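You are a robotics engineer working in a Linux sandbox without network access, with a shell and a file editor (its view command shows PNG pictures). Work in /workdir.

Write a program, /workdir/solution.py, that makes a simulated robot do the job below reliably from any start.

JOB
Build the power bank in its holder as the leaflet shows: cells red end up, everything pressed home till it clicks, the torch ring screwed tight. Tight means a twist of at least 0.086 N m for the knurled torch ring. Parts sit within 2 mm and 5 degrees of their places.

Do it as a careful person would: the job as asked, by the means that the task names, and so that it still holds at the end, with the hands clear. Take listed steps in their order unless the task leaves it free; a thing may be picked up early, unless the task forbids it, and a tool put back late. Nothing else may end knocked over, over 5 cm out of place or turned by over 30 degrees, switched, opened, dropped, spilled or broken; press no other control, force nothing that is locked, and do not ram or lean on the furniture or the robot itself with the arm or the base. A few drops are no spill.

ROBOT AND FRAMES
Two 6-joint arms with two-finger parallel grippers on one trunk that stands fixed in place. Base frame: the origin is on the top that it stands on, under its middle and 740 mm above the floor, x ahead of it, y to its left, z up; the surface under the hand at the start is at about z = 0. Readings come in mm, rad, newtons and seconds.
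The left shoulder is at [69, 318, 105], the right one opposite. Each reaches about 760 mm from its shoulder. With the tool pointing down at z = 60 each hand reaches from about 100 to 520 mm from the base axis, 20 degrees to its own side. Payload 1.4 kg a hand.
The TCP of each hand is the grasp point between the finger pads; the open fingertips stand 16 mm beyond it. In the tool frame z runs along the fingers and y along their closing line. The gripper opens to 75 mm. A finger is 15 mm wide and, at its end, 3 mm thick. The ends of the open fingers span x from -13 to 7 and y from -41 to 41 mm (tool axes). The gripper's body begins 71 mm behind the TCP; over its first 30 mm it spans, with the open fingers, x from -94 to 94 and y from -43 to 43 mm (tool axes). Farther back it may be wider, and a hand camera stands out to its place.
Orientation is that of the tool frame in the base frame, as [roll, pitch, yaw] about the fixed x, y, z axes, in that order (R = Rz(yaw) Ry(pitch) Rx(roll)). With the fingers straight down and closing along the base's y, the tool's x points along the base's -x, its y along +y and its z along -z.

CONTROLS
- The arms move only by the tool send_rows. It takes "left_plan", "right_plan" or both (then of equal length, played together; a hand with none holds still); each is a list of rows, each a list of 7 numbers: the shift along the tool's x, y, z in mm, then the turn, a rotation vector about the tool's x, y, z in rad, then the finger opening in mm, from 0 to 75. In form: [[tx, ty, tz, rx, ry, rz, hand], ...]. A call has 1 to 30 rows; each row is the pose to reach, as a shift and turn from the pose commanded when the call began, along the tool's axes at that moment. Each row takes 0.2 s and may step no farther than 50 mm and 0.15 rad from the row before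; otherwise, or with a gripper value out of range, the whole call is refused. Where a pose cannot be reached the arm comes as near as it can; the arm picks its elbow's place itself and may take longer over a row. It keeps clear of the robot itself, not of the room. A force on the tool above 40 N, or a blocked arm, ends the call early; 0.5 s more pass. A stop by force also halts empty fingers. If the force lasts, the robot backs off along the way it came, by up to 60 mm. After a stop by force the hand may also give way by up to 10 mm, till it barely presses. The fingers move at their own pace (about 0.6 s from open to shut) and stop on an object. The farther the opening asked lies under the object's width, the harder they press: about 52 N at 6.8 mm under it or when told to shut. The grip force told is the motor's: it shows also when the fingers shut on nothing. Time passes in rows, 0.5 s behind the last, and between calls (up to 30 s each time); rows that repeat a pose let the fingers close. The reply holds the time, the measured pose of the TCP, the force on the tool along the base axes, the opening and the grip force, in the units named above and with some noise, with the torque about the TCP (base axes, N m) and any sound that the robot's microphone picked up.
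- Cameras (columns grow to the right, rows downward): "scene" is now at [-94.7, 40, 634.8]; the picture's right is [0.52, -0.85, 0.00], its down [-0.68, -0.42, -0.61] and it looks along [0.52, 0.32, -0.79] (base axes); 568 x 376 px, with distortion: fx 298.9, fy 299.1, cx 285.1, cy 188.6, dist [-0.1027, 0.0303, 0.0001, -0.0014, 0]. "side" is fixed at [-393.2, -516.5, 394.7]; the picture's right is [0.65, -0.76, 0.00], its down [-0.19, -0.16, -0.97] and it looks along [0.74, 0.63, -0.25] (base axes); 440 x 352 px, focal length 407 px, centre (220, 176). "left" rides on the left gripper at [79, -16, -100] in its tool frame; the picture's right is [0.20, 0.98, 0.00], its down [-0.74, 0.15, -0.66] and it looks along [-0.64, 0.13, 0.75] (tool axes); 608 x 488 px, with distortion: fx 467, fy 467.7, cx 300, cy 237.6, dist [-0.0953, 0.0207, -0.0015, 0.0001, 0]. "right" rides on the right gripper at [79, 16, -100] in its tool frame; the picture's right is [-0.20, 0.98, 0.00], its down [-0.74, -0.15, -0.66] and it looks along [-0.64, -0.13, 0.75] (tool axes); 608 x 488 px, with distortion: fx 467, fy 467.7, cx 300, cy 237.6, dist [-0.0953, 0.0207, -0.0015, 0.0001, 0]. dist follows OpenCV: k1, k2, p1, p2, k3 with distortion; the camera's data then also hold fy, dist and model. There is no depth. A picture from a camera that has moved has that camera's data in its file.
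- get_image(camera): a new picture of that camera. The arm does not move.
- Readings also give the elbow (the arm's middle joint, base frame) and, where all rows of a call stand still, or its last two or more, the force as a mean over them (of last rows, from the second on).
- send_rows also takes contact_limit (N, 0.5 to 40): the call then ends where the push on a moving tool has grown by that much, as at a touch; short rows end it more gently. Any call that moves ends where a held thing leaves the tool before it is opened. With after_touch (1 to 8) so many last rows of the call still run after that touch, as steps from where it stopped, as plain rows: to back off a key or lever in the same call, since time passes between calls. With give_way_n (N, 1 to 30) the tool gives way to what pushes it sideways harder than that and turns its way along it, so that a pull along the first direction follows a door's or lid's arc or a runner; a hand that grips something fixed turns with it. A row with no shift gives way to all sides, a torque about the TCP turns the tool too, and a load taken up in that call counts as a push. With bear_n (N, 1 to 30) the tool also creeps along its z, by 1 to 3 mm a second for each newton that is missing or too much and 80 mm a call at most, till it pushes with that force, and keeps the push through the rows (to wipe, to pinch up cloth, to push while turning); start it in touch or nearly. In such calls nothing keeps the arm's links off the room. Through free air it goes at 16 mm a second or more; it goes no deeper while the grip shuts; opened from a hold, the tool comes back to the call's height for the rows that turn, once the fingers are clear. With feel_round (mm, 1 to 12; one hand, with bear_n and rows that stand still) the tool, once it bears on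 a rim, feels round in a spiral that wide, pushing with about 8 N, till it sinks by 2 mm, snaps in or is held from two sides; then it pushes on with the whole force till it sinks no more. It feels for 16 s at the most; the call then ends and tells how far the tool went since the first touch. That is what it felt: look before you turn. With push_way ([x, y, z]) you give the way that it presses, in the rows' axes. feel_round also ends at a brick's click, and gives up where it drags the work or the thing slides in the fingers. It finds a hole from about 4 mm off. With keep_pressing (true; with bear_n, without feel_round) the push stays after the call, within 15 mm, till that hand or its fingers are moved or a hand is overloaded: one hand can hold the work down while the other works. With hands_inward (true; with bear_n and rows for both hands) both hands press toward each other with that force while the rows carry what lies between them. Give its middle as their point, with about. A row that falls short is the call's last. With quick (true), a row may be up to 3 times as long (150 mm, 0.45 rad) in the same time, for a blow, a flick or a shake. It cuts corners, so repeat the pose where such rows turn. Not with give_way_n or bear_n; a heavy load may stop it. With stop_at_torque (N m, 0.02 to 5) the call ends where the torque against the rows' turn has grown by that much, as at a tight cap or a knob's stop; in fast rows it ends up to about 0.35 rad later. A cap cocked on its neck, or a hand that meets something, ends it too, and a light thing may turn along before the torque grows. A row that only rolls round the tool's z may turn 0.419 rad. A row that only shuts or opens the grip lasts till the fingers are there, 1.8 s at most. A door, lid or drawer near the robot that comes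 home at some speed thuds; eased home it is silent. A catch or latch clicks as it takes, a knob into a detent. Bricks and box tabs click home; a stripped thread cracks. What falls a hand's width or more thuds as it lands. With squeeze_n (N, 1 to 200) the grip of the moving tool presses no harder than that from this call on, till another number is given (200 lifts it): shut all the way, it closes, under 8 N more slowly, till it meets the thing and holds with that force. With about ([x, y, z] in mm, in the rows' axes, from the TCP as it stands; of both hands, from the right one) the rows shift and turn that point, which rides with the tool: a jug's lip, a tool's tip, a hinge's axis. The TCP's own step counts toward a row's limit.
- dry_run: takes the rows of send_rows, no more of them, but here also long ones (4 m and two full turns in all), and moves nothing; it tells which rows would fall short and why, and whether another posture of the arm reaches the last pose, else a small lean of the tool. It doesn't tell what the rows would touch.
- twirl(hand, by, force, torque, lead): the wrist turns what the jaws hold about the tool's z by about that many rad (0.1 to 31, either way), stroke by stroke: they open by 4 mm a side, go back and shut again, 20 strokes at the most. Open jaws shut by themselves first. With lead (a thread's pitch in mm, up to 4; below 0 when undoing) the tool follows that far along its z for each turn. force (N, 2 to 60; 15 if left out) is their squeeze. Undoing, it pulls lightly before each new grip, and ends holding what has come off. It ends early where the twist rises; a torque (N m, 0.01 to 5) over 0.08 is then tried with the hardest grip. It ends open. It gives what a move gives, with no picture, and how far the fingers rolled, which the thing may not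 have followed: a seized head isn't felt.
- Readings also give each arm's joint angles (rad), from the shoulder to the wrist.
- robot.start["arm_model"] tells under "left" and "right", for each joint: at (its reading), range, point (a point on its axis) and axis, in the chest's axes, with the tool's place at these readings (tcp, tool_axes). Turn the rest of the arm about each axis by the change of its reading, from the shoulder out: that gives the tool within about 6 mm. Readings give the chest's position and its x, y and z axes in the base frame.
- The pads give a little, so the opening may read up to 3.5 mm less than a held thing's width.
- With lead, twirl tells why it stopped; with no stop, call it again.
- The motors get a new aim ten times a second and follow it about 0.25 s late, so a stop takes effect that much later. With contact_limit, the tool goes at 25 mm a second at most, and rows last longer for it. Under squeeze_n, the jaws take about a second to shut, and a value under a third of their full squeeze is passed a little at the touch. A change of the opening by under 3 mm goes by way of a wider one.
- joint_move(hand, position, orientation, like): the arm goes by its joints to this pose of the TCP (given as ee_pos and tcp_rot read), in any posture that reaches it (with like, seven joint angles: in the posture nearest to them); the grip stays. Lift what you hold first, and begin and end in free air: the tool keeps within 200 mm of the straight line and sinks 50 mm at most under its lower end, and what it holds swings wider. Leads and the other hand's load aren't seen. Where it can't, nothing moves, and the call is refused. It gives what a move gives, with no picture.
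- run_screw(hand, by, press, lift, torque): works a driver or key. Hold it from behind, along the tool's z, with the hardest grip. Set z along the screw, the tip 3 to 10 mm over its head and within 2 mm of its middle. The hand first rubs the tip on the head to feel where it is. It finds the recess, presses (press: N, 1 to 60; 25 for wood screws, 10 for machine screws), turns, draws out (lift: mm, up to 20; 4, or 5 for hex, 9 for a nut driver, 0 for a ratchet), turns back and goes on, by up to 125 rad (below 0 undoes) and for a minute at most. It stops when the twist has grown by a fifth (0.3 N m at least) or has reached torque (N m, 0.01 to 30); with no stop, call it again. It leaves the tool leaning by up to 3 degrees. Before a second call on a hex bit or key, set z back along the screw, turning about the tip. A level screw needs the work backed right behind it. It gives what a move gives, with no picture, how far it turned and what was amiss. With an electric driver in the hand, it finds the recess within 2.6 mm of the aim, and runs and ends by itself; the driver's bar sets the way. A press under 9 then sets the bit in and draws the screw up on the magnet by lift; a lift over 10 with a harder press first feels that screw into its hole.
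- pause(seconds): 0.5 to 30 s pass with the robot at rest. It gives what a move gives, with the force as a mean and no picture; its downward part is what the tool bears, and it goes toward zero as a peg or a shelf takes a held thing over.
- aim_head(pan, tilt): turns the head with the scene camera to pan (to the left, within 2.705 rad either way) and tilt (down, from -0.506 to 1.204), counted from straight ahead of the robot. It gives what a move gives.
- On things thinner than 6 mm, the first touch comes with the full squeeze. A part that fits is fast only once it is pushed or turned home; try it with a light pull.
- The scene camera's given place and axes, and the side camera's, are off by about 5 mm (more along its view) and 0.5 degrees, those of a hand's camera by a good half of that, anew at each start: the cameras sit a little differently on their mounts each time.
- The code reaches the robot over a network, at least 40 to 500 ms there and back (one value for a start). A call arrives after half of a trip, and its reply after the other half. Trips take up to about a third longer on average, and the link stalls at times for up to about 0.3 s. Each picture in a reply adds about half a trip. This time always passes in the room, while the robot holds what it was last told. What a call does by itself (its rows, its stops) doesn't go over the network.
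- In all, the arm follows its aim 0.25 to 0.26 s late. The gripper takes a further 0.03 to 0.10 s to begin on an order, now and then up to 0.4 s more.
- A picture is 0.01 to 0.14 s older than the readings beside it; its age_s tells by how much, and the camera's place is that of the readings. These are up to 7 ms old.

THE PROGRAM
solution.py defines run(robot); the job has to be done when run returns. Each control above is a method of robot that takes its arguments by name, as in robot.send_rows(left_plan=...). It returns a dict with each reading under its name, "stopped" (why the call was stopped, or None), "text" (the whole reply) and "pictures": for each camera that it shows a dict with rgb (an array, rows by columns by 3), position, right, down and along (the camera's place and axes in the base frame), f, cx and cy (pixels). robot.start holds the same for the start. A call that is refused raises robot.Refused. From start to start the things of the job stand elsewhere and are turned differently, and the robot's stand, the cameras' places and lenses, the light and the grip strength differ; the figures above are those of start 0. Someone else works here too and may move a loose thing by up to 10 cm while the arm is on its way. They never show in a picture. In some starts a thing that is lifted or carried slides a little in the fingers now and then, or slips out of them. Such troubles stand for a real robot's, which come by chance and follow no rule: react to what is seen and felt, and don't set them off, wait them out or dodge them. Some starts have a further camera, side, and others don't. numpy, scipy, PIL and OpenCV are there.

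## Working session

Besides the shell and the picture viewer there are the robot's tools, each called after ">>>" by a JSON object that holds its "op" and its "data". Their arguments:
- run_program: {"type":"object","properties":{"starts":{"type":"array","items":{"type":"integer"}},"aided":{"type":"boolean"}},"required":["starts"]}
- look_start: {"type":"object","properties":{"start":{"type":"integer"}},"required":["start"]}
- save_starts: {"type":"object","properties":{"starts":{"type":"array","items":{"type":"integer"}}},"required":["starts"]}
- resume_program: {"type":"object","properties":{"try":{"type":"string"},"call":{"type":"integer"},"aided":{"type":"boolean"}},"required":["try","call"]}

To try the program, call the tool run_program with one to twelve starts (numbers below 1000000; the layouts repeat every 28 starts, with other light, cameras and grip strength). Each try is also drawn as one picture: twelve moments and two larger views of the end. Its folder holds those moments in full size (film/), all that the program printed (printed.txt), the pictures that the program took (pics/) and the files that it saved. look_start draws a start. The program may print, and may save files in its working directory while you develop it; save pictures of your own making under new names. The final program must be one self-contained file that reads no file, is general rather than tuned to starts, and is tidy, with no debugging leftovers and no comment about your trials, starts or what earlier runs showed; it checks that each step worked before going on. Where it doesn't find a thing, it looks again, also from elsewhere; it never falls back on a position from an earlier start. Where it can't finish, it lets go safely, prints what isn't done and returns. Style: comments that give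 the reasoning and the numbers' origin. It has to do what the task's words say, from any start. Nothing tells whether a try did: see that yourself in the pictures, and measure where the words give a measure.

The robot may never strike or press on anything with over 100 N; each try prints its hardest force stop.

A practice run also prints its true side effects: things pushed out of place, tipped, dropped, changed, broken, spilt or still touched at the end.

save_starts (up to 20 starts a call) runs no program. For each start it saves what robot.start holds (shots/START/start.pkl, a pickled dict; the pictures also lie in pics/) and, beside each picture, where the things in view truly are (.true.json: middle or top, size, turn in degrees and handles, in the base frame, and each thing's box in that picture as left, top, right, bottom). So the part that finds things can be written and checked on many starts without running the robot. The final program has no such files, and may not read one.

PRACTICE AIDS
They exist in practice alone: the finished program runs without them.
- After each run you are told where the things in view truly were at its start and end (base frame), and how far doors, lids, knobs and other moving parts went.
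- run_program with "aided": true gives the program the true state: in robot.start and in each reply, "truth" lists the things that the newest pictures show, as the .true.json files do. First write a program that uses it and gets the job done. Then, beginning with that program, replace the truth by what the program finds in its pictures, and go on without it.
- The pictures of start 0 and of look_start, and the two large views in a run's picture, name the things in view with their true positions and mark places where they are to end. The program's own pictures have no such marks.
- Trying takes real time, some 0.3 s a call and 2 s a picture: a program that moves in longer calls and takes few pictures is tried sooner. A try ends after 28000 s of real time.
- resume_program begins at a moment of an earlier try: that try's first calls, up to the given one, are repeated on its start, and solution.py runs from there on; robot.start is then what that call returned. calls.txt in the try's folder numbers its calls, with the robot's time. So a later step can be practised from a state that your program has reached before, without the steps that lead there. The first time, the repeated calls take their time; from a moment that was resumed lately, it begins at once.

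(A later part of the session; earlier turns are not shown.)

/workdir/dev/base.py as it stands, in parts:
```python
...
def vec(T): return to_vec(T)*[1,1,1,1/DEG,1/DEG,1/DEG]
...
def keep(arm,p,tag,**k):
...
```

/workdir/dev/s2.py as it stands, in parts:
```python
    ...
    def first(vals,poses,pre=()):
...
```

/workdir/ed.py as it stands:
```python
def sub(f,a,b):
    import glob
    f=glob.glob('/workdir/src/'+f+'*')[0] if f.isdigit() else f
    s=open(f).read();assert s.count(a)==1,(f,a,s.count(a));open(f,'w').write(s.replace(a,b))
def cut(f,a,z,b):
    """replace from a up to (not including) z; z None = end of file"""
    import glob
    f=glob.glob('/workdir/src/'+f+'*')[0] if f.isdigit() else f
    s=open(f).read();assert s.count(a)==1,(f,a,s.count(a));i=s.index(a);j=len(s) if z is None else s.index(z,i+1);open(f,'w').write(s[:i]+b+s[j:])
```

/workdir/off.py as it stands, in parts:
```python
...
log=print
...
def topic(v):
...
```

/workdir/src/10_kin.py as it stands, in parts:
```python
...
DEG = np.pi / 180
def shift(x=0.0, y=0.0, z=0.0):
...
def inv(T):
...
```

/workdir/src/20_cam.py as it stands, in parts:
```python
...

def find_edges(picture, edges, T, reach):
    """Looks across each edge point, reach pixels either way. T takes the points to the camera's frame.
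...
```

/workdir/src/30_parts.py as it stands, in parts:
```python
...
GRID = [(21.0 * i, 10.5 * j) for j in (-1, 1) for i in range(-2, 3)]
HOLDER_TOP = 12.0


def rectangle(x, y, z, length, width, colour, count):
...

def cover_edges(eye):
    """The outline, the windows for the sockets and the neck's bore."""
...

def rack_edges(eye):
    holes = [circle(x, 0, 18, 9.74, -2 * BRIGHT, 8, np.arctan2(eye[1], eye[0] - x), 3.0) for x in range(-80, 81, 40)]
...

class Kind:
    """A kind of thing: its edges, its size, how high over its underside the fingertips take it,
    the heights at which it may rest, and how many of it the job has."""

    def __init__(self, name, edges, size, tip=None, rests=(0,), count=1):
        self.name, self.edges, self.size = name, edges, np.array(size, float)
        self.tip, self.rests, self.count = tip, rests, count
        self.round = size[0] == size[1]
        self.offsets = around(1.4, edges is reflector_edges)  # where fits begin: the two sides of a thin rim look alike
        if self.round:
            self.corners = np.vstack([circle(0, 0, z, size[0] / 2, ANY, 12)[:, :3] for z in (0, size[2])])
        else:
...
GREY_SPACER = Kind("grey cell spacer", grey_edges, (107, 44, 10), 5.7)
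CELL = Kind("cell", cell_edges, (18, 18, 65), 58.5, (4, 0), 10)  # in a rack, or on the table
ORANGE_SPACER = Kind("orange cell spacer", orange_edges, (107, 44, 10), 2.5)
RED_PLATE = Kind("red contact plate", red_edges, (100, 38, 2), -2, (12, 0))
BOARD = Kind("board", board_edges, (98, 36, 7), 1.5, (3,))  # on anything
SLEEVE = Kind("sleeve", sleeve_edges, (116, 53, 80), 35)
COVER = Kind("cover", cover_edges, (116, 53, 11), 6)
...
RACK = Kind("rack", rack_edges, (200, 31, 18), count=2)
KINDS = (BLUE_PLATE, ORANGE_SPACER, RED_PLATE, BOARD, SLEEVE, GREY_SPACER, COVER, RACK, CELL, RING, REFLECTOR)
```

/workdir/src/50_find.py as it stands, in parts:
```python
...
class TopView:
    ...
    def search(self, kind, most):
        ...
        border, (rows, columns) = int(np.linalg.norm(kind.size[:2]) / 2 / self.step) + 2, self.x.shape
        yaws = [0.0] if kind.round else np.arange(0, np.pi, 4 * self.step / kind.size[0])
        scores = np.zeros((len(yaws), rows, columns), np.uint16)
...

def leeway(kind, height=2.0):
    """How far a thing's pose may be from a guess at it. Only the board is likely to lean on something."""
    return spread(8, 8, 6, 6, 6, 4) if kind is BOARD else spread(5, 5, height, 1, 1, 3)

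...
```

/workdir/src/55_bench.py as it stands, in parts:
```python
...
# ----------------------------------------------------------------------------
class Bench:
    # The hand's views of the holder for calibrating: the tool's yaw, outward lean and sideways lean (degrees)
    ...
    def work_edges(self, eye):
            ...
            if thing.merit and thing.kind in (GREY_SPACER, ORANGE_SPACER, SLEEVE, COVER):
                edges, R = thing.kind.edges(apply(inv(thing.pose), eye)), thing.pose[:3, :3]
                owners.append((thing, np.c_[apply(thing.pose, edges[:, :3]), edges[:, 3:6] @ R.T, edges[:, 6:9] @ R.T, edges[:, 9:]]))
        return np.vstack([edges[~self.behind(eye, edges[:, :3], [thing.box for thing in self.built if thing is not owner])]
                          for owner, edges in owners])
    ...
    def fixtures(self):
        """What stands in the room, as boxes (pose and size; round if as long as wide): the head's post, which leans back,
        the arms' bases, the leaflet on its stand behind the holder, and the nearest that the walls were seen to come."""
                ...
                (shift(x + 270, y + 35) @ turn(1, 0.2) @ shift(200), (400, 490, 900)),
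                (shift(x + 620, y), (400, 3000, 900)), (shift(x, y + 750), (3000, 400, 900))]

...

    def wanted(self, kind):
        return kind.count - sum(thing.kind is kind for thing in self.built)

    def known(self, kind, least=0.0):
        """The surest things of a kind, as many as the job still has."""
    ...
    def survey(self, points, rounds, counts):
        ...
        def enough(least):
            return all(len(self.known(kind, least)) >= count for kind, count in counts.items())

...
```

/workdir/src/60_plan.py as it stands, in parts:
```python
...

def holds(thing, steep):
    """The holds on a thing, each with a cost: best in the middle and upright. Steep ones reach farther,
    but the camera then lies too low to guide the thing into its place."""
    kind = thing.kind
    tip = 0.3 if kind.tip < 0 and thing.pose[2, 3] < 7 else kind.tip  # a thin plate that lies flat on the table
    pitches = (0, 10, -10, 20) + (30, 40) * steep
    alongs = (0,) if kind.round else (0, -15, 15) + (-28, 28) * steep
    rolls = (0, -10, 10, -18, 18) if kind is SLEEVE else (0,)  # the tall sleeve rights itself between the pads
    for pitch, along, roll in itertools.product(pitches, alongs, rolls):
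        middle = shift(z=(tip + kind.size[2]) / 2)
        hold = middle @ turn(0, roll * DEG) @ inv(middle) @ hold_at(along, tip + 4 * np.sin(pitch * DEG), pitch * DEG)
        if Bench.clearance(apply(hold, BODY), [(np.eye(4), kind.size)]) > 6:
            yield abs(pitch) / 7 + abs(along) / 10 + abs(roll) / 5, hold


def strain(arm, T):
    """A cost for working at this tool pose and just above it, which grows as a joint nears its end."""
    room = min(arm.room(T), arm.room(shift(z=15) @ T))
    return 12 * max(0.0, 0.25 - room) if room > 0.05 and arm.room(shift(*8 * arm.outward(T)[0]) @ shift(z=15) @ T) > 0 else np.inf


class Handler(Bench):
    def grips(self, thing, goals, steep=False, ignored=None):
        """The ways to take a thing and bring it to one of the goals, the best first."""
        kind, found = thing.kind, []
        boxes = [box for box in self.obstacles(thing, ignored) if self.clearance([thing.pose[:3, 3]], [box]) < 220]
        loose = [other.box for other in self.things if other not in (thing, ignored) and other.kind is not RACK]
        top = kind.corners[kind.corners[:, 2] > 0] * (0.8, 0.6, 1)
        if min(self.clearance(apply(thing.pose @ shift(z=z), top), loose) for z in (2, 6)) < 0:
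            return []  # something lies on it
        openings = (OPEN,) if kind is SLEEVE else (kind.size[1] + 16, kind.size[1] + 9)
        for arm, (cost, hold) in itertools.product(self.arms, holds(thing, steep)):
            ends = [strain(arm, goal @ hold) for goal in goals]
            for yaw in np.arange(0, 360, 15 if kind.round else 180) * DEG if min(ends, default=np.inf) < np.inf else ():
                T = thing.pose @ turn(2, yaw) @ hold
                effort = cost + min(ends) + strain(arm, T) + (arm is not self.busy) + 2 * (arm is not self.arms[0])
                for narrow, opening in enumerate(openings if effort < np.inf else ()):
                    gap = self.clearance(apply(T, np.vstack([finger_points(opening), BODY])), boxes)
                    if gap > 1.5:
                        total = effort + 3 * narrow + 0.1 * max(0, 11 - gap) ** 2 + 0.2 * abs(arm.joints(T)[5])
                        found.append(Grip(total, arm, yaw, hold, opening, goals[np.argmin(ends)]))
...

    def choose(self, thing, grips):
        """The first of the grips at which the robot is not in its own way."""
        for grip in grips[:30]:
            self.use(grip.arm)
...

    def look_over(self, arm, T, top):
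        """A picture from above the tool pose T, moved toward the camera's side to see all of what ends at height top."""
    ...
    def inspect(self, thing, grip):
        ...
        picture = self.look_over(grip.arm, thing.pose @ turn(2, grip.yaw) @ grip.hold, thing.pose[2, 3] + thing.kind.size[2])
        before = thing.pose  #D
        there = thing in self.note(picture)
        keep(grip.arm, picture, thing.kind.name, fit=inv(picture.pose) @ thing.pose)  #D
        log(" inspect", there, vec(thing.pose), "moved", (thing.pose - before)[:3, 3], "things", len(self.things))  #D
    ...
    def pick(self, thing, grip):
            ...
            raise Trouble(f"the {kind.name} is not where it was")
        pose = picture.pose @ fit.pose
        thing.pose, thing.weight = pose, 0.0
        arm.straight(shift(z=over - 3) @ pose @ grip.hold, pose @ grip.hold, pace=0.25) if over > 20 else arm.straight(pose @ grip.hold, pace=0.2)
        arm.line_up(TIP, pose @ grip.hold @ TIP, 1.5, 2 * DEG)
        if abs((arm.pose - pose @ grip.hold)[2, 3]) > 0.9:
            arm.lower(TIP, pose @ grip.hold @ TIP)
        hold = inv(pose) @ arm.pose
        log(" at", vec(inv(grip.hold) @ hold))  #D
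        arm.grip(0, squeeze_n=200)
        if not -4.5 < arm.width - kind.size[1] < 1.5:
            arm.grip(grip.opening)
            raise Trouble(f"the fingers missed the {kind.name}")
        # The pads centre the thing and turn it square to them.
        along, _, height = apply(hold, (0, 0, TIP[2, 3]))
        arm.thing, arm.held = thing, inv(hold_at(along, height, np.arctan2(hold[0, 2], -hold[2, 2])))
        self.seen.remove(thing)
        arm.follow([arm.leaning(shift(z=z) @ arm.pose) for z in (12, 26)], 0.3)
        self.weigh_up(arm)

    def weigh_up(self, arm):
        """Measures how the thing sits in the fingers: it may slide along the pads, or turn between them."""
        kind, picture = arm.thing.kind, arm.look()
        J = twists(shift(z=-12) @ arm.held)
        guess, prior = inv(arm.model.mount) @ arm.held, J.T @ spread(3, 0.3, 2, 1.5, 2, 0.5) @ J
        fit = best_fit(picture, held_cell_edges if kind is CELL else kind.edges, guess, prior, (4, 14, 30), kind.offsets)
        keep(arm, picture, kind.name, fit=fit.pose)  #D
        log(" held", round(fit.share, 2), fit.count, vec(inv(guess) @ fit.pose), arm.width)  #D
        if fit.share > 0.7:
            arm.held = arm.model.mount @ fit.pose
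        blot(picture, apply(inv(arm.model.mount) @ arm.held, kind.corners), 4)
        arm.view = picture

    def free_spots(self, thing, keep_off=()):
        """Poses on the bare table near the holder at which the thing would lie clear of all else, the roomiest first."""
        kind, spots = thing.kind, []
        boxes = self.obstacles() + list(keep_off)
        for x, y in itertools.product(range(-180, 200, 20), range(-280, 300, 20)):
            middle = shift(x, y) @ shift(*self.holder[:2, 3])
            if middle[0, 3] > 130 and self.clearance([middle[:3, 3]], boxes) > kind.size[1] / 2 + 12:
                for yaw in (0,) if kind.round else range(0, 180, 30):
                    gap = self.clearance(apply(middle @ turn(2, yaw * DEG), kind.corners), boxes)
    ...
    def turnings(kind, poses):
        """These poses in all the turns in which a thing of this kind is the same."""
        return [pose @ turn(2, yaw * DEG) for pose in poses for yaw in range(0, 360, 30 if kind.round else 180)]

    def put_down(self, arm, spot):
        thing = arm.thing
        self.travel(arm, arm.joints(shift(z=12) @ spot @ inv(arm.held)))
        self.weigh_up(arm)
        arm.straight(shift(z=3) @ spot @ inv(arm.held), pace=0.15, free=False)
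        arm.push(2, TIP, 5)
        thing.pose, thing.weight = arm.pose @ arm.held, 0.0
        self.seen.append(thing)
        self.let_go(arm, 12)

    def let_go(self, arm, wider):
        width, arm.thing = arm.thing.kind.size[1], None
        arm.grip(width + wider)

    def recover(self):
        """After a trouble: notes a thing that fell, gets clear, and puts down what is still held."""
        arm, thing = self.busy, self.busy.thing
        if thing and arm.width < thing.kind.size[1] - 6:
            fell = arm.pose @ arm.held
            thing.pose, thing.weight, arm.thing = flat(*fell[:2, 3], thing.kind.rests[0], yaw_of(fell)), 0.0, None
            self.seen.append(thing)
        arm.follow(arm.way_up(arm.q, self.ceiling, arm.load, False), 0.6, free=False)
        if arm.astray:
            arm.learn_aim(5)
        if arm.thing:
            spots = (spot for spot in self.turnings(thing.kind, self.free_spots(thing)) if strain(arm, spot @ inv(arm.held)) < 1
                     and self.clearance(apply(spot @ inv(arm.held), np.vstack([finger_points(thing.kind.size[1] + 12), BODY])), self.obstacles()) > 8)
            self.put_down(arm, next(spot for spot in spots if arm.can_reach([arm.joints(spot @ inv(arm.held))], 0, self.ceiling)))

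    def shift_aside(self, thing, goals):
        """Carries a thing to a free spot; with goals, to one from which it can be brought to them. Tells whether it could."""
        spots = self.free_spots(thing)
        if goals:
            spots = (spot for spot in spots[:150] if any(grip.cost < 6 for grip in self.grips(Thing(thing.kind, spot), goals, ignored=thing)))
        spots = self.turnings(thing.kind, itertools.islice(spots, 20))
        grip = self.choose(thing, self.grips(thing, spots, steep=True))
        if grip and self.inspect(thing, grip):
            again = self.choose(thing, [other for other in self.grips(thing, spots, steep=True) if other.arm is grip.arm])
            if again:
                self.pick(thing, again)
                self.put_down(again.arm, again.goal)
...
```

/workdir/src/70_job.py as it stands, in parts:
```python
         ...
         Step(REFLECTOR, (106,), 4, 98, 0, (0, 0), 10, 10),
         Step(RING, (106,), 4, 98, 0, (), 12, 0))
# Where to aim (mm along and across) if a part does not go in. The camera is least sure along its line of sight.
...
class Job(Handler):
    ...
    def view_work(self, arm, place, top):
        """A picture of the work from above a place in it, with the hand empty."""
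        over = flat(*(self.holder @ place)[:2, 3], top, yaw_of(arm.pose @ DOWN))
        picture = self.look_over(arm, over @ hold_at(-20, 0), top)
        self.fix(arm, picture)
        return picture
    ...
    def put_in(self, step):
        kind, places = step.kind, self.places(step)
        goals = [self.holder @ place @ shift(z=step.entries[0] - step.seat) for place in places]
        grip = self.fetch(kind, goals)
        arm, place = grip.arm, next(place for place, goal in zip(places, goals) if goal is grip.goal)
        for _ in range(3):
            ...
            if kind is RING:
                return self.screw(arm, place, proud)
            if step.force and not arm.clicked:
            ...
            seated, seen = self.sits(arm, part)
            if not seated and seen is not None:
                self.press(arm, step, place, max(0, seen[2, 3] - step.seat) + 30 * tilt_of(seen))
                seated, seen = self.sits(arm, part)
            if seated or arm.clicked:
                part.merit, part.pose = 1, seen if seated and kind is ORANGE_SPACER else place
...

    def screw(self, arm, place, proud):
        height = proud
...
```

```bash
cd /workdir && sed -n '/^def line/,/^def find_edges/p' src/20_cam.py | head -70 && python3 - <<'E'
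from ed import *
sub('20','''def find_edges(''','''def moved(T, shape, eye):
    """The edges of a shape that has the pose T."""
    edges, R = shape(apply(inv(T), eye)), T[:3, :3]
    return np.c_[apply(T, edges[:, :3]), edges[:, 3:6] @ R.T, edges[:, 6:9] @ R.T, edges[:, 9:]]


def find_edges(''')
sub('30','''def cover_edges''','''def held_sleeve_edges(eye):
    """In the hand little of the outline shows, but the lower rim does, through the sleeve."""
    rim = np.vstack(rectangle(0, 0, 0, 112, 49, -1.5 * BLUE, 30))
    mouth = rim[:, :2] + (eye[:2] - rim[:, :2]) * 80 / eye[2]
    return np.vstack([sleeve_edges(eye), rim[(abs(mouth) < (55, 23.5)).all(1)]])


def cover_edges''')
sub('30','''def rack_edges''','''def lying_cell_edges(eye):
    """The green and the red stretch of both sides, the band's two borders and the far end."""
    def flank(eye):
        toward = np.arctan2(eye[1], eye[0])
        return np.vstack(can_sides(eye, 8.8, 2, 52, 3 * GREEN, 16) + can_sides(eye, 8.8, 56, 61, 2 * RED, 4)
                         + [circle(0, 0, z, 8.83, colour, 8, toward, 2.2) for z, colour in ((0, ANY), (54.57, ANY), (62.22, ANY))])
    return moved(TOPPLED, flank, eye)


def rack_edges''')
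sub('30','''[circle(0, 0, z, 8.83, colour, 8, toward, 2.2) for z, colour in ((0, ANY), (54.57, ANY), (62.22, ANY))]''','''[circle(0, 0, z, 8.83, ANY, 8, toward, 2.2) for z in (0, 54.57, 62.22)]''')
sub('30','''HOLDER_TOP = 12.0
''','''HOLDER_TOP = 12.0
TOPPLED = shift(z=9) @ turn(1, 90 * DEG) @ shift(z=-32.5)  # a cell that lies with its red end along x
''')
cut('30','class Kind:','        if self.round:','''class Kind:
    """A kind of thing: its edges, its size, how high over its underside the fingertips take it,
    the heights at which it may rest, how many of it the job has, and its edges when it is held."""

    def __init__(self, name, edges, size, tip=None, rests=(0,), count=1, held_edges=None):
        self.name, self.edges, self.held_edges, self.size = name, edges, held_edges or edges, np.array(size, float)
        self.tip, self.rests, self.count = tip, rests, count
        self.round = size[0] == size[1]
        self.period = 15 if self.round else 360 if edges is lying_cell_edges else 180  # a turn (degrees) that leaves it the same
        self.offsets = around(1.4, int(edges is reflector_edges))  # where fits begin: the two sides of a thin rim look alike
''')
sub('30','''58.5, (4, 0), 10)  # in a rack, or on the table
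''','''58.5, (4, 0), 10, held_cell_edges)  # in a rack, or on the table
LYING_CELL = Kind("lying cell", lying_cell_edges, (65, 18, 18), 3, count=0)
''')
sub('30','''(116, 53, 80), 35)''','''(116, 53, 80), 35, held_edges=held_sleeve_edges)''')
sub('30','''RACK, CELL, RING''','''RACK, CELL, LYING_CELL, RING''')
sub('50','np.arange(0, np.pi, 4 * self.step','np.arange(0, kind.period * DEG, 4 * self.step')
sub('50','''    return spread(8, 8, 6, 6, 6, 4) if kind is BOARD else spread(5, 5, height, 1, 1, 3)''','''    return spread(8, 8, 6, 6, 6, 4) if kind in (BOARD, LYING_CELL) else spread(5, 5, 2, 1, 1, 3)''')
sub('50','''def leeway(kind, height=2.0):
    """How far a thing's pose may be from a guess at it. Only the board is likely to lean on something."""''','''def leeway(kind):
    """How far a thing's pose may be from a guess at it. The board or a fallen cell may lean on something."""''')
sub('55','''                edges, R = thing.kind.edges(apply(inv(thing.pose), eye)), thing.pose[:3, :3]
                owners.append((thing, np.c_[apply(thing.pose, edges[:, :3]), edges[:, 3:6] @ R.T, edges[:, 6:9] @ R.T, edges[:, 9:]]))
''','''                owners.append((thing, moved(thing.pose, thing.kind.edges, eye)))
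''')
sub('55','''class Bench:''','''# The robot's fixed parts as boxes (pose and size; round if as long as wide): the head's post, which leans back, and the arms' bases.
ROBOT = [(shift(5, 0), (115, 115, 50)), (shift(10, 0) @ turn(1, -0.2), (70, 70, 700)),
         *[(shift(*base[:2]), (100, 100, 140)) for base in ARM_BASE.values()]]


class Bench:''')
cut('55','''        """What stands in the room''','''                (shift(x + 620''','''        """What stands in the room: the robot, the leaflet on its stand behind the holder, and the walls at their nearest."""
        x, y = self.holder[:2, 3]
        return [*ROBOT, (shift(x + 270, y + 35) @ turn(1, 0.2) @ shift(200), (400, 490, 900)),
''')
sub('55','''    def wanted(self, kind):
''','''    def wanted(self, kind):
        if kind is LYING_CELL:  # a standing one can look the same, so these are sought only when none stands any more
            return self.wanted(CELL) if len(self.built) > 1 and not self.known(CELL) else 0
''')
sub('55','''            return all(len(self.known(kind, least)) >= count for kind, count in counts.items())''','''            return all(len(self.known(kind, least)) >= count for kind, count in counts.items()) or self.known(LYING_CELL, least)''')

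cut('60','def holds(','    def choose(','''def holds(thing, steep):
    """The holds on a thing, each with a cost: best in the middle and upright. Steep ones reach farther out or farther in,
    but the camera then cannot guide the thing into its place."""
    kind = thing.kind
    tip = 0.3 if kind.tip < 0 and thing.pose[2, 3] < 7 else kind.tip  # a thin plate that lies flat on the table
    pitches = (0, 10, -10, 20) + (-20, 30, -30, 40, -40) * (steep or kind is LYING_CELL)
    alongs = (0,) if kind.round else (0, -15, 15) + (-28, 28) * steep
    rolls = (0, -10, 10, -18, 18) if kind is SLEEVE else (0,)  # the tall sleeve rights itself between the pads
    for pitch, along, roll, side in itertools.product(pitches, alongs, rolls, range(0, kind.period, 180)):
        middle = shift(z=(tip + kind.size[2]) / 2)
        hold = hold_at(along, tip + 4 * np.sin(max(pitch, 0) * DEG), pitch * DEG)
        hold = turn(2, side * DEG) @ middle @ turn(0, roll * DEG) @ inv(middle) @ hold
        if Bench.clearance(apply(hold, BODY), [(np.eye(4), kind.size)]) > 6:
            yield abs(pitch) / 7 + abs(along) / 10 + abs(roll) / 5, hold


def strain(arm, T):
    """A cost for working at this tool pose and just above it. It grows as a joint nears its end, and as the hand comes
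    within 70 mm of the robot, where more and more poses are refused."""
    room = min(arm.room(T), arm.room(shift(z=15) @ T))
    if room < 0.05 or arm.room(shift(*8 * arm.outward(T)[0]) @ shift(z=15) @ T) < 0 or apply(T, BODY)[:, 2].min() < 8:
        return np.inf
    return 12 * max(0.0, 0.25 - room) + max(0.0, 70 - Bench.clearance(apply(T, BODY), ROBOT)) ** 2 / 400


class Handler(Bench):
    def grips(self, thing, goals, steep=False, ignored=None):
        """The ways to take a thing and bring it to one of the goals, the best first."""
        kind, found = thing.kind, []
        boxes = [box for box in self.obstacles(thing, ignored) if self.clearance([thing.pose[:3, 3]], [box]) < 220]
        loose = [other.box for other in self.things if other not in (thing, ignored) and other.kind is not RACK]
        top = kind.corners[kind.corners[:, 2] > 0] * (0.8, 0.6, 1)
        if min(self.clearance(apply(thing.pose @ shift(z=z), top), loose) for z in (2, 6)) < 0:
            return []  # something lies on it
        openings = (OPEN,) if kind is SLEEVE else (kind.size[1] + 16, kind.size[1] + 9)
        for arm, (cost, hold) in itertools.product(self.arms, holds(thing, steep)):
            starts = [(yaw, strain(arm, thing.pose @ turn(2, yaw) @ hold)) for yaw in np.arange(0, 360, kind.period) * DEG]
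            ends = [strain(arm, goal @ hold) for goal in goals] if min(effort for _, effort in starts) < np.inf else []
            for yaw, effort in starts:
                T = thing.pose @ turn(2, yaw) @ hold
                effort += cost + min(ends, default=np.inf) + (arm is not self.busy) + 2 * (arm is not self.arms[0])
                for narrow, opening in enumerate(openings if effort < np.inf else ()):
                    gap = self.clearance(apply(T, np.vstack([finger_points(opening), BODY])), boxes)
                    if gap > 1.5:
                        total = effort + 3 * narrow + 0.1 * max(0, 11 - gap) ** 2 + 0.2 * abs(arm.joints(T)[5])
                        found.append(Grip(total, arm, yaw, hold, opening, goals[np.argmin(ends)]))
                    if gap > 11:
                        break
        return sorted(found, key=lambda grip: grip.cost)

''')
sub('60','grips[:30]','grips[:20]')
cut('60','    def look_over(','''        before = thing.pose  #D''','''    def look_over(self, arm, spot):
        """A picture from above, in which a spot shows between the open fingers. The hand is turned as the spot is, if it can be."""
        way = arm.outward(spot)[0]
        height = max(self.ceiling + 2, spot[2, 3] + 28)
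        for yaw, rounds in itertools.product((yaw_of(spot), np.arctan2(way[1], way[0])), (3, 0)):
            q = arm.leaning(flat(*spot[:2, 3], 0, yaw) @ hold_at(0, height))
            for _ in range(rounds):
                T = arm.model.tool(q)
                eye, tips = (T @ arm.model.mount)[:3, 3], apply(T, (0, 0, TIP[2, 3]))
                sight = (tips - eye) / (eye - tips)[2]
                q = arm.leaning(shift(*spot[:3, 3] - sight * (height - spot[2, 3]) * (0.8, 0.8, 1) - tips) @ T)
            picture = self.visit(arm, arm.aloft(q, self.ceiling, np.vstack([finger_points(OPEN), BODY])))
            if picture:
                return picture
        raise Trouble("the robot itself is in the way")

    def inspect(self, thing, arm, yaw):
        """Looks at a thing from near by, as it may have been moved. Tells whether it is still there."""
        picture = self.look_over(arm, flat(*thing.pose[:2, 3], thing.pose[2, 3] + thing.kind.size[2], yaw))
''')
sub('60','''keep(grip.arm, picture, thing.kind.name''','''keep(arm, picture, thing.kind.name''')
cut('60','''        pose = picture.pose @ fit.pose
''','    def free_spots','''        pose = picture.pose @ fit.pose
        if kind is REFLECTOR:
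            pose = self.feel_table(arm, picture, pose, grip.hold)
        thing.pose, thing.weight, goal = pose, 0.0, pose @ grip.hold
        arm.follow([arm.leaning(shift(z=z) @ goal) for z in np.arange(over - 3, 15, -20)] + [arm.joints(goal)], 0.22)
        for _ in range(3):
            arm.line_up(TIP, goal @ TIP, 1.5, 2 * DEG)
            if abs((arm.pose - goal)[2, 3]) < 0.9:
                break
            arm.lower(TIP, goal @ TIP)
        hold = inv(pose) @ arm.pose
        log(" at", vec(inv(grip.hold) @ hold))  #D
        arm.grip(0, squeeze_n=200)
        if not -4.5 < arm.width - kind.size[1] < 1.5:
            arm.grip(grip.opening)
            raise Trouble(f"the fingers missed the {kind.name}")
        # The pads centre the thing and turn it square to them.
        side = turn(2, np.pi * (hold[1, 1] < 0))
        along, _, height = apply(side @ hold, (0, 0, TIP[2, 3]))
        arm.thing, arm.held = thing, inv(side @ hold_at(along, height, np.arctan2((side @ hold)[0, 2], -hold[2, 2])))
        self.seen.remove(thing)
        arm.follow([arm.leaning(shift(z=z) @ arm.pose) for z in (12, 26)], 0.3)
        self.weigh_up(arm)

    @staticmethod
    def feel_table(arm, picture, pose, hold):
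        """The camera cannot tell how far off a small mirror is, so the open fingers touch what it stands on.
        Gives its pose, moved along the line of sight to that height."""
        pose = flat(*pose[:3, 3], yaw_of(pose))
        for z in range(-8, -20, -3):
            goal = shift(z=z) @ pose @ hold
            arm.straight(goal, pace=0.12, free=False)
            if (arm.pose - goal)[2, 3] > 2.5:
                break
        arm.push(0, TIP, 0)
        sight = pose[:3, 3] + (0, 0, REFLECTOR.size[2]) - picture.pose[:3, 3]
        log(" table", z, (arm.pose @ TIP - pose)[2, 3], (arm.pose @ TIP)[2, 3])  #D
        return shift(*sight / sight[2] * (arm.pose @ TIP - pose)[2, 3]) @ pose

    def weigh_up(self, arm):
        """Measures how the thing sits in the fingers: it may slide along the pads, or turn between them."""
        kind, picture = arm.thing.kind, arm.look()
        J = twists(shift(z=-12) @ arm.held)
        prior = spread(3, 0.2, 0.03, 0.1, 0.1, 0.1) if kind is REFLECTOR else J.T @ spread(3, 0.3, 2, 1.5, 2, 0.5) @ J
        guess, slid = inv(arm.model.mount) @ arm.held, [(0, 0, -z) for z in np.arange(10, kind.size[2] - kind.tip, 10)]
        fit = best_fit(picture, kind.held_edges, guess, prior, (4, 14, 30), kind.offsets + slid)
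        keep(arm, picture, kind.name, fit=fit.pose)  #D
        log(" held", round(fit.share, 2), fit.count, vec(inv(guess) @ fit.pose), arm.width)  #D
        if fit.share > (0.45 if kind is REFLECTOR else 0.7):
            arm.held = arm.model.mount @ fit.pose
        blot(picture, apply(inv(arm.model.mount) @ arm.held, kind.corners), 4)
        arm.view = picture

''')
sub('60','''for yaw in (0,) if kind.round else range(0, 180, 30):''','''for yaw in range(0, kind.period, 30):''')
sub('60','''def free_spots(self, thing, keep_off=()):
        """Poses on the bare table near the holder at which the thing would lie clear of all else, the roomiest first."""
        kind, spots = thing.kind, []
        boxes = self.obstacles() + list(keep_off)''','''def free_spots(self, kind):
        """Poses on the bare table near the holder at which such a thing would lie clear of all else, the roomiest first."""
        spots, boxes = [], self.obstacles()''')
sub('60','range(0, 360, 30 if kind.round else 180)','range(0, 360, max(30, kind.period))')
cut('60','    def put_down(',None,'''    def put_down(self, arm, spot):
        thing = arm.thing
        self.travel(arm, arm.joints(shift(z=12) @ spot @ inv(arm.held)))
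        self.weigh_up(arm)
        arm.straight(shift(z=3) @ spot @ inv(arm.held), pace=0.15, free=False)
        arm.push(2, TIP, 5)
        thing.pose, thing.weight = arm.pose @ arm.held, 0.0
        if tilt_of(spot) > 1:  # a cell that is stood up
            thing = Thing(CELL, flat(*(thing.pose @ TOPPLED)[:2, 3]))
        self.seen.append(thing)
        self.let_go(arm, 22 if thing.kind is CELL else 12)

    def let_go(self, arm, wider):
        width, arm.thing = arm.thing.kind.size[1], None
        arm.grip(width + wider)

    def recover(self):
        """After a trouble: notes a thing that fell, gets clear, and puts down what is still held."""
        arm, thing = self.busy, self.busy.thing
        if thing and arm.width < thing.kind.size[1] - 6:
            fell = arm.pose @ arm.held
            thing.pose, thing.weight, arm.thing = flat(*fell[:2, 3], thing.kind.rests[0], yaw_of(fell)), 0.0, None
            self.seen.append(thing)
        arm.follow(arm.way_up(arm.q, self.ceiling, arm.load, False), 0.6, free=False)
        if arm.astray:
            arm.learn_aim(5)
        if arm.thing:
            hand, boxes = np.vstack([finger_points(thing.kind.size[1] + 12), BODY]), self.obstacles()
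            for spot in self.turnings(thing.kind, self.free_spots(thing.kind)):
                T = spot @ inv(arm.held)
                if strain(arm, T) < 1 and self.clearance(apply(T, hand), boxes) > 8 and arm.can_reach([arm.joints(T)], 0, self.ceiling):
                    return self.put_down(arm, spot)
            raise Trouble(f"there is no room to put the {thing.kind.name} down")

    def take(self, thing, goals, steep=False):
        """Looks at a thing, and picks it up if it is still there and can be brought to one of the goals. Gives the grip."""
        grip = self.choose(thing, self.grips(thing, goals, steep))
        arm = grip.arm if grip else min(self.arms, key=lambda arm: arm.outward(thing.pose)[1])
        way = (thing.pose @ turn(2, grip.yaw) @ grip.hold @ DOWN)[:, 0] if grip else arm.outward(thing.pose)[0]
        if not self.inspect(thing, arm, np.arctan2(way[1], way[0])):
            return None
        grip = self.choose(thing, [other for other in self.grips(thing, goals, steep) if other.arm is arm])
        if grip:
            self.pick(thing, grip)
        return grip

    def shift_aside(self, thing, goals):
        """Carries a thing to a free spot; with goals, to one from which it can be brought to them. Tells whether it is gone."""
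        spots = self.free_spots(thing.kind)
        if goals:
            dearest = 12 if thing.kind is LYING_CELL else 6
            spots = (spot for spot in spots[:150] if any(grip.cost < dearest for grip in self.grips(Thing(thing.kind, spot), goals, ignored=thing)))
        spots = self.turnings(thing.kind, itertools.islice(spots, 5 if thing.kind.round else 20))
        if not self.grips(thing, spots, True):
            return False
        grip = self.take(thing, spots, True)
        if grip:
            self.put_down(grip.arm, grip.goal)
        return bool(grip) or thing not in self.seen

    def rake(self, thing):
        """Draws a low thing that cannot be gripped 60 mm over the table, with the shut fingertips on it. Tells whether it could."""
        arm, kind = min(self.arms, key=lambda arm: arm.outward(thing.pose)[1]), thing.kind
        way, reach = arm.outward(thing.pose)
        top = flat(*apply(thing.pose, (-0.2 * kind.size[0] * np.sign(way @ thing.pose[:3, 0]), 0, kind.size[2])), np.arctan2(way[1], way[0]))
        hand, boxes, plans = np.vstack([finger_points(0), BODY]), self.obstacles(thing), []
        for pitch, yaw, heading in itertools.product(range(-30, 51, 10), (0, -30, 30), np.arange(0, 360, 20) * DEG):
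            T, draw = top @ turn(2, yaw * DEG) @ hold_at(0, 0, pitch * DEG), shift(60 * np.cos(heading), 60 * np.sin(heading))
            cost = strain(arm, T) + strain(arm, draw @ T) + abs(pitch) / 10 + abs(arm.outward(draw @ top)[1] - 300) / 5
            if (cost < np.inf and min(self.clearance(apply(U, hand), boxes) for U in (T, draw @ T)) > 5
                    and self.clearance(apply(draw @ thing.pose, kind.corners), boxes) > 8):
                plans.append((cost, T, draw))
        for _, T, draw in sorted(plans, key=lambda plan: plan[0])[:20] if kind.size[2] < 20 else ():
            self.use(arm)
            if arm.can_reach([arm.joints(U) for U in (shift(z=14) @ T, T, draw @ T)], 0, self.ceiling):
                log(" rake", kind.name, vec(T), draw[:2, 3])  #D
                self.travel(arm, arm.joints(shift(z=14) @ T), 0)
                arm.straight(shift(z=-3) @ T, pace=0.15, free=False, bear=3)
                arm.straight(draw @ shift(z=-3) @ T, pace=0.15, free=False, bear=3)
                thing.pose, thing.weight = draw @ thing.pose, 0.0
                return True
        return False

    def make_way(self, thing, goals):
        """Does something about a thing that cannot be brought to its goal as it lies."""
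        log(" make way", thing.kind.name)  #D
        if self.shift_aside(thing, goals):
            return
        for other in sorted(self.things, key=lambda other: apart(other.pose, thing.pose))[1:5]:
            if other.kind is not RACK and self.grips(thing, [thing.pose], True, other) and self.shift_aside(other, None):
                return
        if not self.rake(thing):
            raise Trouble(f"the {thing.kind.name} cannot be gripped where it lies")

    def stand_up_cell(self):
        """The hand takes a fallen cell leaning toward its red end, and leans the other way to set it down."""
        boxes = self.obstacles()
        spots = sorted(self.free_spots(CELL)[:200], key=lambda spot: -self.clearance([spot[:3, 3] + (0, 0, 30)], boxes))[:4]
        grip = self.fetch(LYING_CELL, [spot @ inv(TOPPLED) for spot in self.turnings(CELL, spots)])
        self.put_down(grip.arm, grip.goal)

    def fetch(self, kind, goals):
        """Takes up a thing of this kind so that it can be brought to one of the goals. Gives the grip."""
        def cost(thing):
            return min([grip.cost for grip in self.grips(thing, goals)] + [50]) + 5 * thing.tries + apart(thing.pose, self.holder) / 200

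        near = self.holder
        for _ in range(7):
            self.search(kind, near)
            if kind is CELL and self.known(LYING_CELL):
                self.stand_up_cell()
            if not self.known(kind):
                raise Trouble(f"no {kind.name} was found")
            thing = min(self.known(kind), key=cost)
            near, thing.tries = thing.pose, thing.tries + 1
            grip = self.take(thing, goals)
            if grip:
                return grip
            if thing in self.seen:
                self.make_way(thing, goals)
        raise Trouble(f"the {kind.name} could not be picked up")
''')

sub('70','''        over = flat(*(self.holder @ place)[:2, 3], top, yaw_of(arm.pose @ DOWN))
        picture = self.look_over(arm, over @ hold_at(-20, 0), top)
''','''        picture = self.look_over(arm, flat(*(self.holder @ place)[:2, 3], top, yaw_of(arm.pose @ DOWN)) @ shift(-24))
''')
sub('70','''Step(RING, (106,), 4, 98, 0, (), 12, 0))''','''Step(RING, (105,), 3.3, 99, 0, (), 12, 0))
TIGHT = 0.086  # N m''')
cut('70','''            if not seated and seen is not None:''','''            if seated or arm.clicked:''','''            if not seated:
                self.press(arm, step, place, 8 if seen is None else max(0, seen[2, 3] - step.seat) + 30 * tilt_of(seen))
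                seated, seen = self.sits(arm, part)
''')
sub('70','''return self.screw(arm, place, proud)''','''return self.screw(arm, part)''')
cut('70','    def screw(',None,'''    def screw(self, arm, ring):
        """Turns the ring down its thread (1.5 mm a turn) in half turns, with a light squeeze, so that the pads slip
        before anything can strip. The twist shows in how far the last joint stays behind; friction blurs that
        by some 0.05 N m, so it goes on till twice what is asked is felt twice running."""
        way, seat = arm.outward(self.holder)[0], ring.pose[2, 3]
        axis = flat(*(self.holder @ ring.pose)[:2, 3], 0, np.arctan2(way[1], way[0]))
        ring.pose, squeeze = shift(z=4) @ ring.pose, 12

        def hold(angle):
            return axis @ flat(0, 0, max(seat, ring.pose[2, 3] - 1.5 * (90 - angle) / 360), angle * DEG) @ hold_at(0, RING.tip + 1)

        def arc(start, end):
            return [arm.joints(hold(angle)) for angle in np.linspace(start, end, 13)[1:]]

        for _ in range(16):
            arm.opening = 50
            arm.follow(arc(yaw_of(inv(axis) @ arm.pose @ DOWN) / DEG, 90))
            picture = arm.look()
            self.fix(arm, picture)
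            seen = self.locate(picture, ring)
            if seen is not None:
                ring.pose = flat(*ring.pose[:2, 3], seen[2, 3])
            arm.line_up(TIP, hold(90) @ TIP, 1, 4 * DEG)
            if abs((arm.pose - hold(90))[2, 3]) > 1.5:
                arm.lower(TIP, hold(90) @ TIP)
            arm.grip(0, squeeze_n=squeeze)
            twists = [-arm.STIFFNESS[5] * arm.follow(arc(start, start - 90), free=False, bear=2)[5] for start in (90, 0)]
            log("  turned", squeeze, np.array(twists), vec(inv(hold(-90)) @ arm.pose), arm.reply[arm.hand + "_wrist_torque"], arm.width)  #D
            arm.grip(50)
            if ring.pose[2, 3] < seat + 1.5:
                if min(twists) > 2 * TIGHT:
                    return
                squeeze = min(squeeze + 3, 30)
        raise Trouble("the torch ring does not come tight")

    def persist(self, action, *arguments):
        """Does something, and begins anew after a trouble, five times at most."""
        count = len(self.built)
        for left in range(4, -1, -1):
            try:
                if left < 4 and self.busy:
                    self.recover()
                    del self.built[count:]
                return action(*arguments)
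            except (Trouble, self.robot.Refused) as trouble:
                log("TROUBLE", trouble, [(f.name, f.lineno) for f in traceback.extract_tb(trouble.__traceback__)])  #D
                if not left or "was found" in str(trouble) and left < 3:
                    raise

    def work(self):
        steps = list(STEPS)
        try:
            self.persist(self.find_holder)
            self.persist(self.take_stock)
            log(' '.join(f"{t.kind.name[:4]}({t.pose[0,3]:.0f},{t.pose[1,3]:.0f},{t.pose[2,3]:.0f};{yaw_of(t.pose)/DEG:.0f})" for t in self.things))  #D
            pickle.dump((self.holder, [(t.kind.name, t.pose) for t in self.things]), open('things.pkl', 'wb'))  #D
            while steps:
                log("===", steps[0].kind.name, "t", self.busy.reply["clock"], "call", self.robot.n)  #D
                self.persist(self.put_in, steps[0])
                del steps[0]
            print("The power bank is built and the torch ring is tight.")
        except (Trouble, self.robot.Refused) as trouble:
            print(f"Stopped, as {trouble}. Not done:", ", ".join(step.kind.name for step in steps))
        self.withdraw()

    def withdraw(self):
        """Puts down whatever is held, and takes the hand away from the work."""
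        for _ in range(3):
            try:
                if self.busy:
                    self.recover()
                return self.park()
            except (Trouble, self.robot.Refused) as trouble:
                print(f"The hand is not clear yet, as {trouble}.")


def run(robot):
    Job(robot).work()
''')
sub('70','''        kind, places = step.kind, self.places(step)
''','''        kind, places = step.kind, self.places(step)
        if kind is ORANGE_SPACER:
            self.right_cells()
''')
sub('70','''twists = [-arm''','''felt = [-arm''');sub('70','np.array(twists)','np.array(felt)');sub('70','min(twists)','min(felt)')
E
cat > dev/top.py <<'E'
def main(robot):
    global STEPS
    STEPS=STEPS[-4:];Job(robot).work()
E
cat dev/full.py
cat > t23.py <<'E'
from off import *
for r in ('025_start0','025_start3','026_start3','026_start0'):
  for p in pics(r,'sleeve'):
    v=p.v
    if v['width']>60: continue
    held=v['mount']@v['fit'];J=twists(shift(z=-12)@held);pr=J.T@spread(3,.3,2,1.5,2,.5)@J
    f=best_fit(p,held_sleeve_edges,v['fit'],pr,(4,14,30),[(0,0,-z) for z in range(0,45,10)])
    print(r,v['n'],round(f.share,2),f.count,vec(inv(v['fit'])@f.pose),np.sqrt(np.diag(np.linalg.inv(f.info+pr)))[:3])
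for r,a,b in(('026_start0',86,140),('025_start3',257,400)):
  seen=set()
  for v in getlog(r)[1]:
    if (a<v['n']<b or v['tag']=='survey' and 255<v['n']<330) and v['n'] not in seen:
        seen.add(v['n']);s=list(sightings(topic(v),[LYING_CELL]))
        if s: print(v['n'],[(vec(t.pose).round().tolist(),round(float(t.merit),2)) for t in s])
E
python3 t23.py
```

```text
def line(a, b, out, colour, count):
    a, b = np.array(a, float), np.array(b, float)
    points = a + (np.arange(count)[:, None] + 0.5) / count * (b - a)
    return np.c_[points, np.tile(np.r_[(b - a) / np.linalg.norm(b - a), out, colour], (count, 1))]


def circle(x, y, z, radius, colour, count, middle=0.0, span=2 * np.pi):
    a = middle + span * ((np.arange(count) + 0.5) / count - 0.5)
    c, s, o = np.cos(a), np.sin(a), np.zeros(count)
    return np.c_[x + radius * c, y + radius * s, z + o, -s, c, o, c, s, o, np.tile(colour, (count, 1))]


def sides(length, width, corner):
    """A rectangle's four sides without the rounded corners: ends, outward way and a count of points."""
    for out, half, across, count in (((1, 0), length / 2, width / 2, 12), ((-1, 0), length / 2, width / 2, 12),
                                     ((0, 1), width / 2, length / 2, 24), ((0, -1), width / 2, length / 2, 24)):
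        out = np.array(out, float)
        along = np.array([-out[1], out[0]]) * (across - corner)
        yield out * half - along, out * half + along, out, count


def box_outline(eye, length, width, low, high, corner, colour):
    """The outline of a box as the eye sees it: the foot of the near sides and the top of the far ones."""
    edges = []
    for a, b, out, count in sides(length, width, corner):
        z = low if (eye[:2] - a) @ out > 0 else high
        if z is not None:
            edges.append(line((*a, z), (*b, z), (*out, 0), colour, count))
    return edges


def hidden(eye, points, low, high):
    """Which points the box from corner low to corner high hides from the eye."""
    d = points - eye
    d = np.where(abs(d) < 1e-9, 1e-9, d)
    a, b = (np.array(low) - eye) / d, (np.array(high) - eye) / d
    enter, leave = np.minimum(a, b).max(-1), np.maximum(a, b).min(-1)
    return (enter < leave) & (enter < 1) & (leave > 0)


def find_edges(picture, edges, T, reach):
def main(robot):
    Job(robot).work()
025_start0 116 0.99 81 [ 0.12  0.91 -0.08  0.71 -0.06  0.04] [0.06 0.03 0.06]
025_start0 119 0.65 53 [-0.58  0.81 -0.43  0.64  0.41  0.03] [0.08 0.04 0.07]
025_start0 122 0.94 77 [ 0.14  0.71  0.02  0.57 -0.1   0.01] [0.06 0.03 0.07]
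025_start0 130 0.96 79 [-0.02  0.51 -0.13  0.32  0.05  0.17] [0.06 0.03 0.06]
025_start0 137 0.88 74 [ 0.21  0.24  0.29  0.06 -0.42  0.27] [0.06 0.04 0.07]
025_start3 256 0.9 80 [-0.02  0.06  0.01  0.1   0.02 -0.06] [0.06 0.05 0.05]
025_start3 259 0.88 78 [ 0.04 -0.    0.    0.   -0.03 -0.01] [0.06 0.05 0.05]
025_start3 262 0.91 81 [ 0.05 -0.04  0.   -0.01 -0.07 -0.03] [0.06 0.05 0.05]
025_start3 268 0.9 79 [ 0.07 -0.05  0.03 -0.01 -0.08 -0.06] [0.06 0.05 0.05]
026_start3 112 0.87 77 [ 0.   -0.08  0.03 -0.07 -0.02  0.01] [0.06 0.05 0.05]
026_start3 115 0.81 72 [ 0.09  0.1   0.01  0.07 -0.07  0.02] [0.07 0.06 0.06]
026_start3 118 0.92 81 [ 0.06  0.04  0.01  0.03 -0.06  0.01] [0.06 0.05 0.05]
026_start3 124 0.89 78 [ 0.25  0.52 -0.01  0.36 -0.16  0.11] [0.06 0.05 0.05]
026_start0 85 0.81 70 [ 2.45  0.51 -0.01  0.44  0.05  0.01] [0.28 0.04 0.16]
026_start0 88 0.69 72 [  6.46   2.79 -23.76   2.45  -5.86  -0.81] [0.13 0.05 0.17]
026_start0 91 0.81 84 [  6.51   2.71 -23.78   2.39  -5.98  -0.83] [0.12 0.04 0.15]
026_start0 95 0.93 93 [  1.14   0.06 -23.28  -0.21  -0.83  -1.36] [0.14 0.04 0.15]
026_start0 97 0.93 93 [  0.85  -0.04 -23.21  -0.31  -0.57  -1.34] [0.14 0.04 0.15]
026_start0 99 0.96 95 [  0.62  -0.11 -23.19  -0.39  -0.32  -1.32] [0.15 0.04 0.15]
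88 [([238.0, 243.0, 2.0, 3.0, -1.0, 156.0], 0.86)]
258 [([240.0, 245.0, 4.0, 4.0, -9.0, 153.0], 0.78)]
262 [([246.0, 241.0, 8.0, -3.0, 7.0, 156.0], 0.85)]
269 [([240.0, 242.0, 1.0, 1.0, -9.0, 155.0], 0.72)]
273 [([240.0, 242.0, 1.0, 3.0, 2.0, 156.0], 0.94)]
276 [([244.0, 248.0, 11.0, 0.0, -4.0, 155.0], 0.92)]
298 [([235.0, 243.0, -2.0, -3.0, -7.0, 154.0], 0.74)]
301 [([235.0, 242.0, -2.0, -1.0, -5.0, 155.0], 0.81)]
313 [([237.0, 241.0, -1.0, 5.0, -1.0, 157.0], 1.0)]
319 [([243.0, 240.0, 5.0, -1.0, 0.0, 156.0], 0.92)]
325 [([245.0, 244.0, 9.0, -5.0, 10.0, 157.0], 0.95)]
322 [([420.0, 197.0, 1.0, 1.0, -1.0, 111.0], 0.88)]
325 [([417.0, 198.0, -1.0, 2.0, -1.0, 112.0], 0.87)]
344 [([418.0, 196.0, 2.0, -1.0, 0.0, 110.0], 0.84)]
356 [([418.0, 195.0, 2.0, -0.0, -1.0, 111.0], 0.91)]
359 [([418.0, 196.0, 1.0, 1.0, -1.0, 111.0], 0.83)]
```

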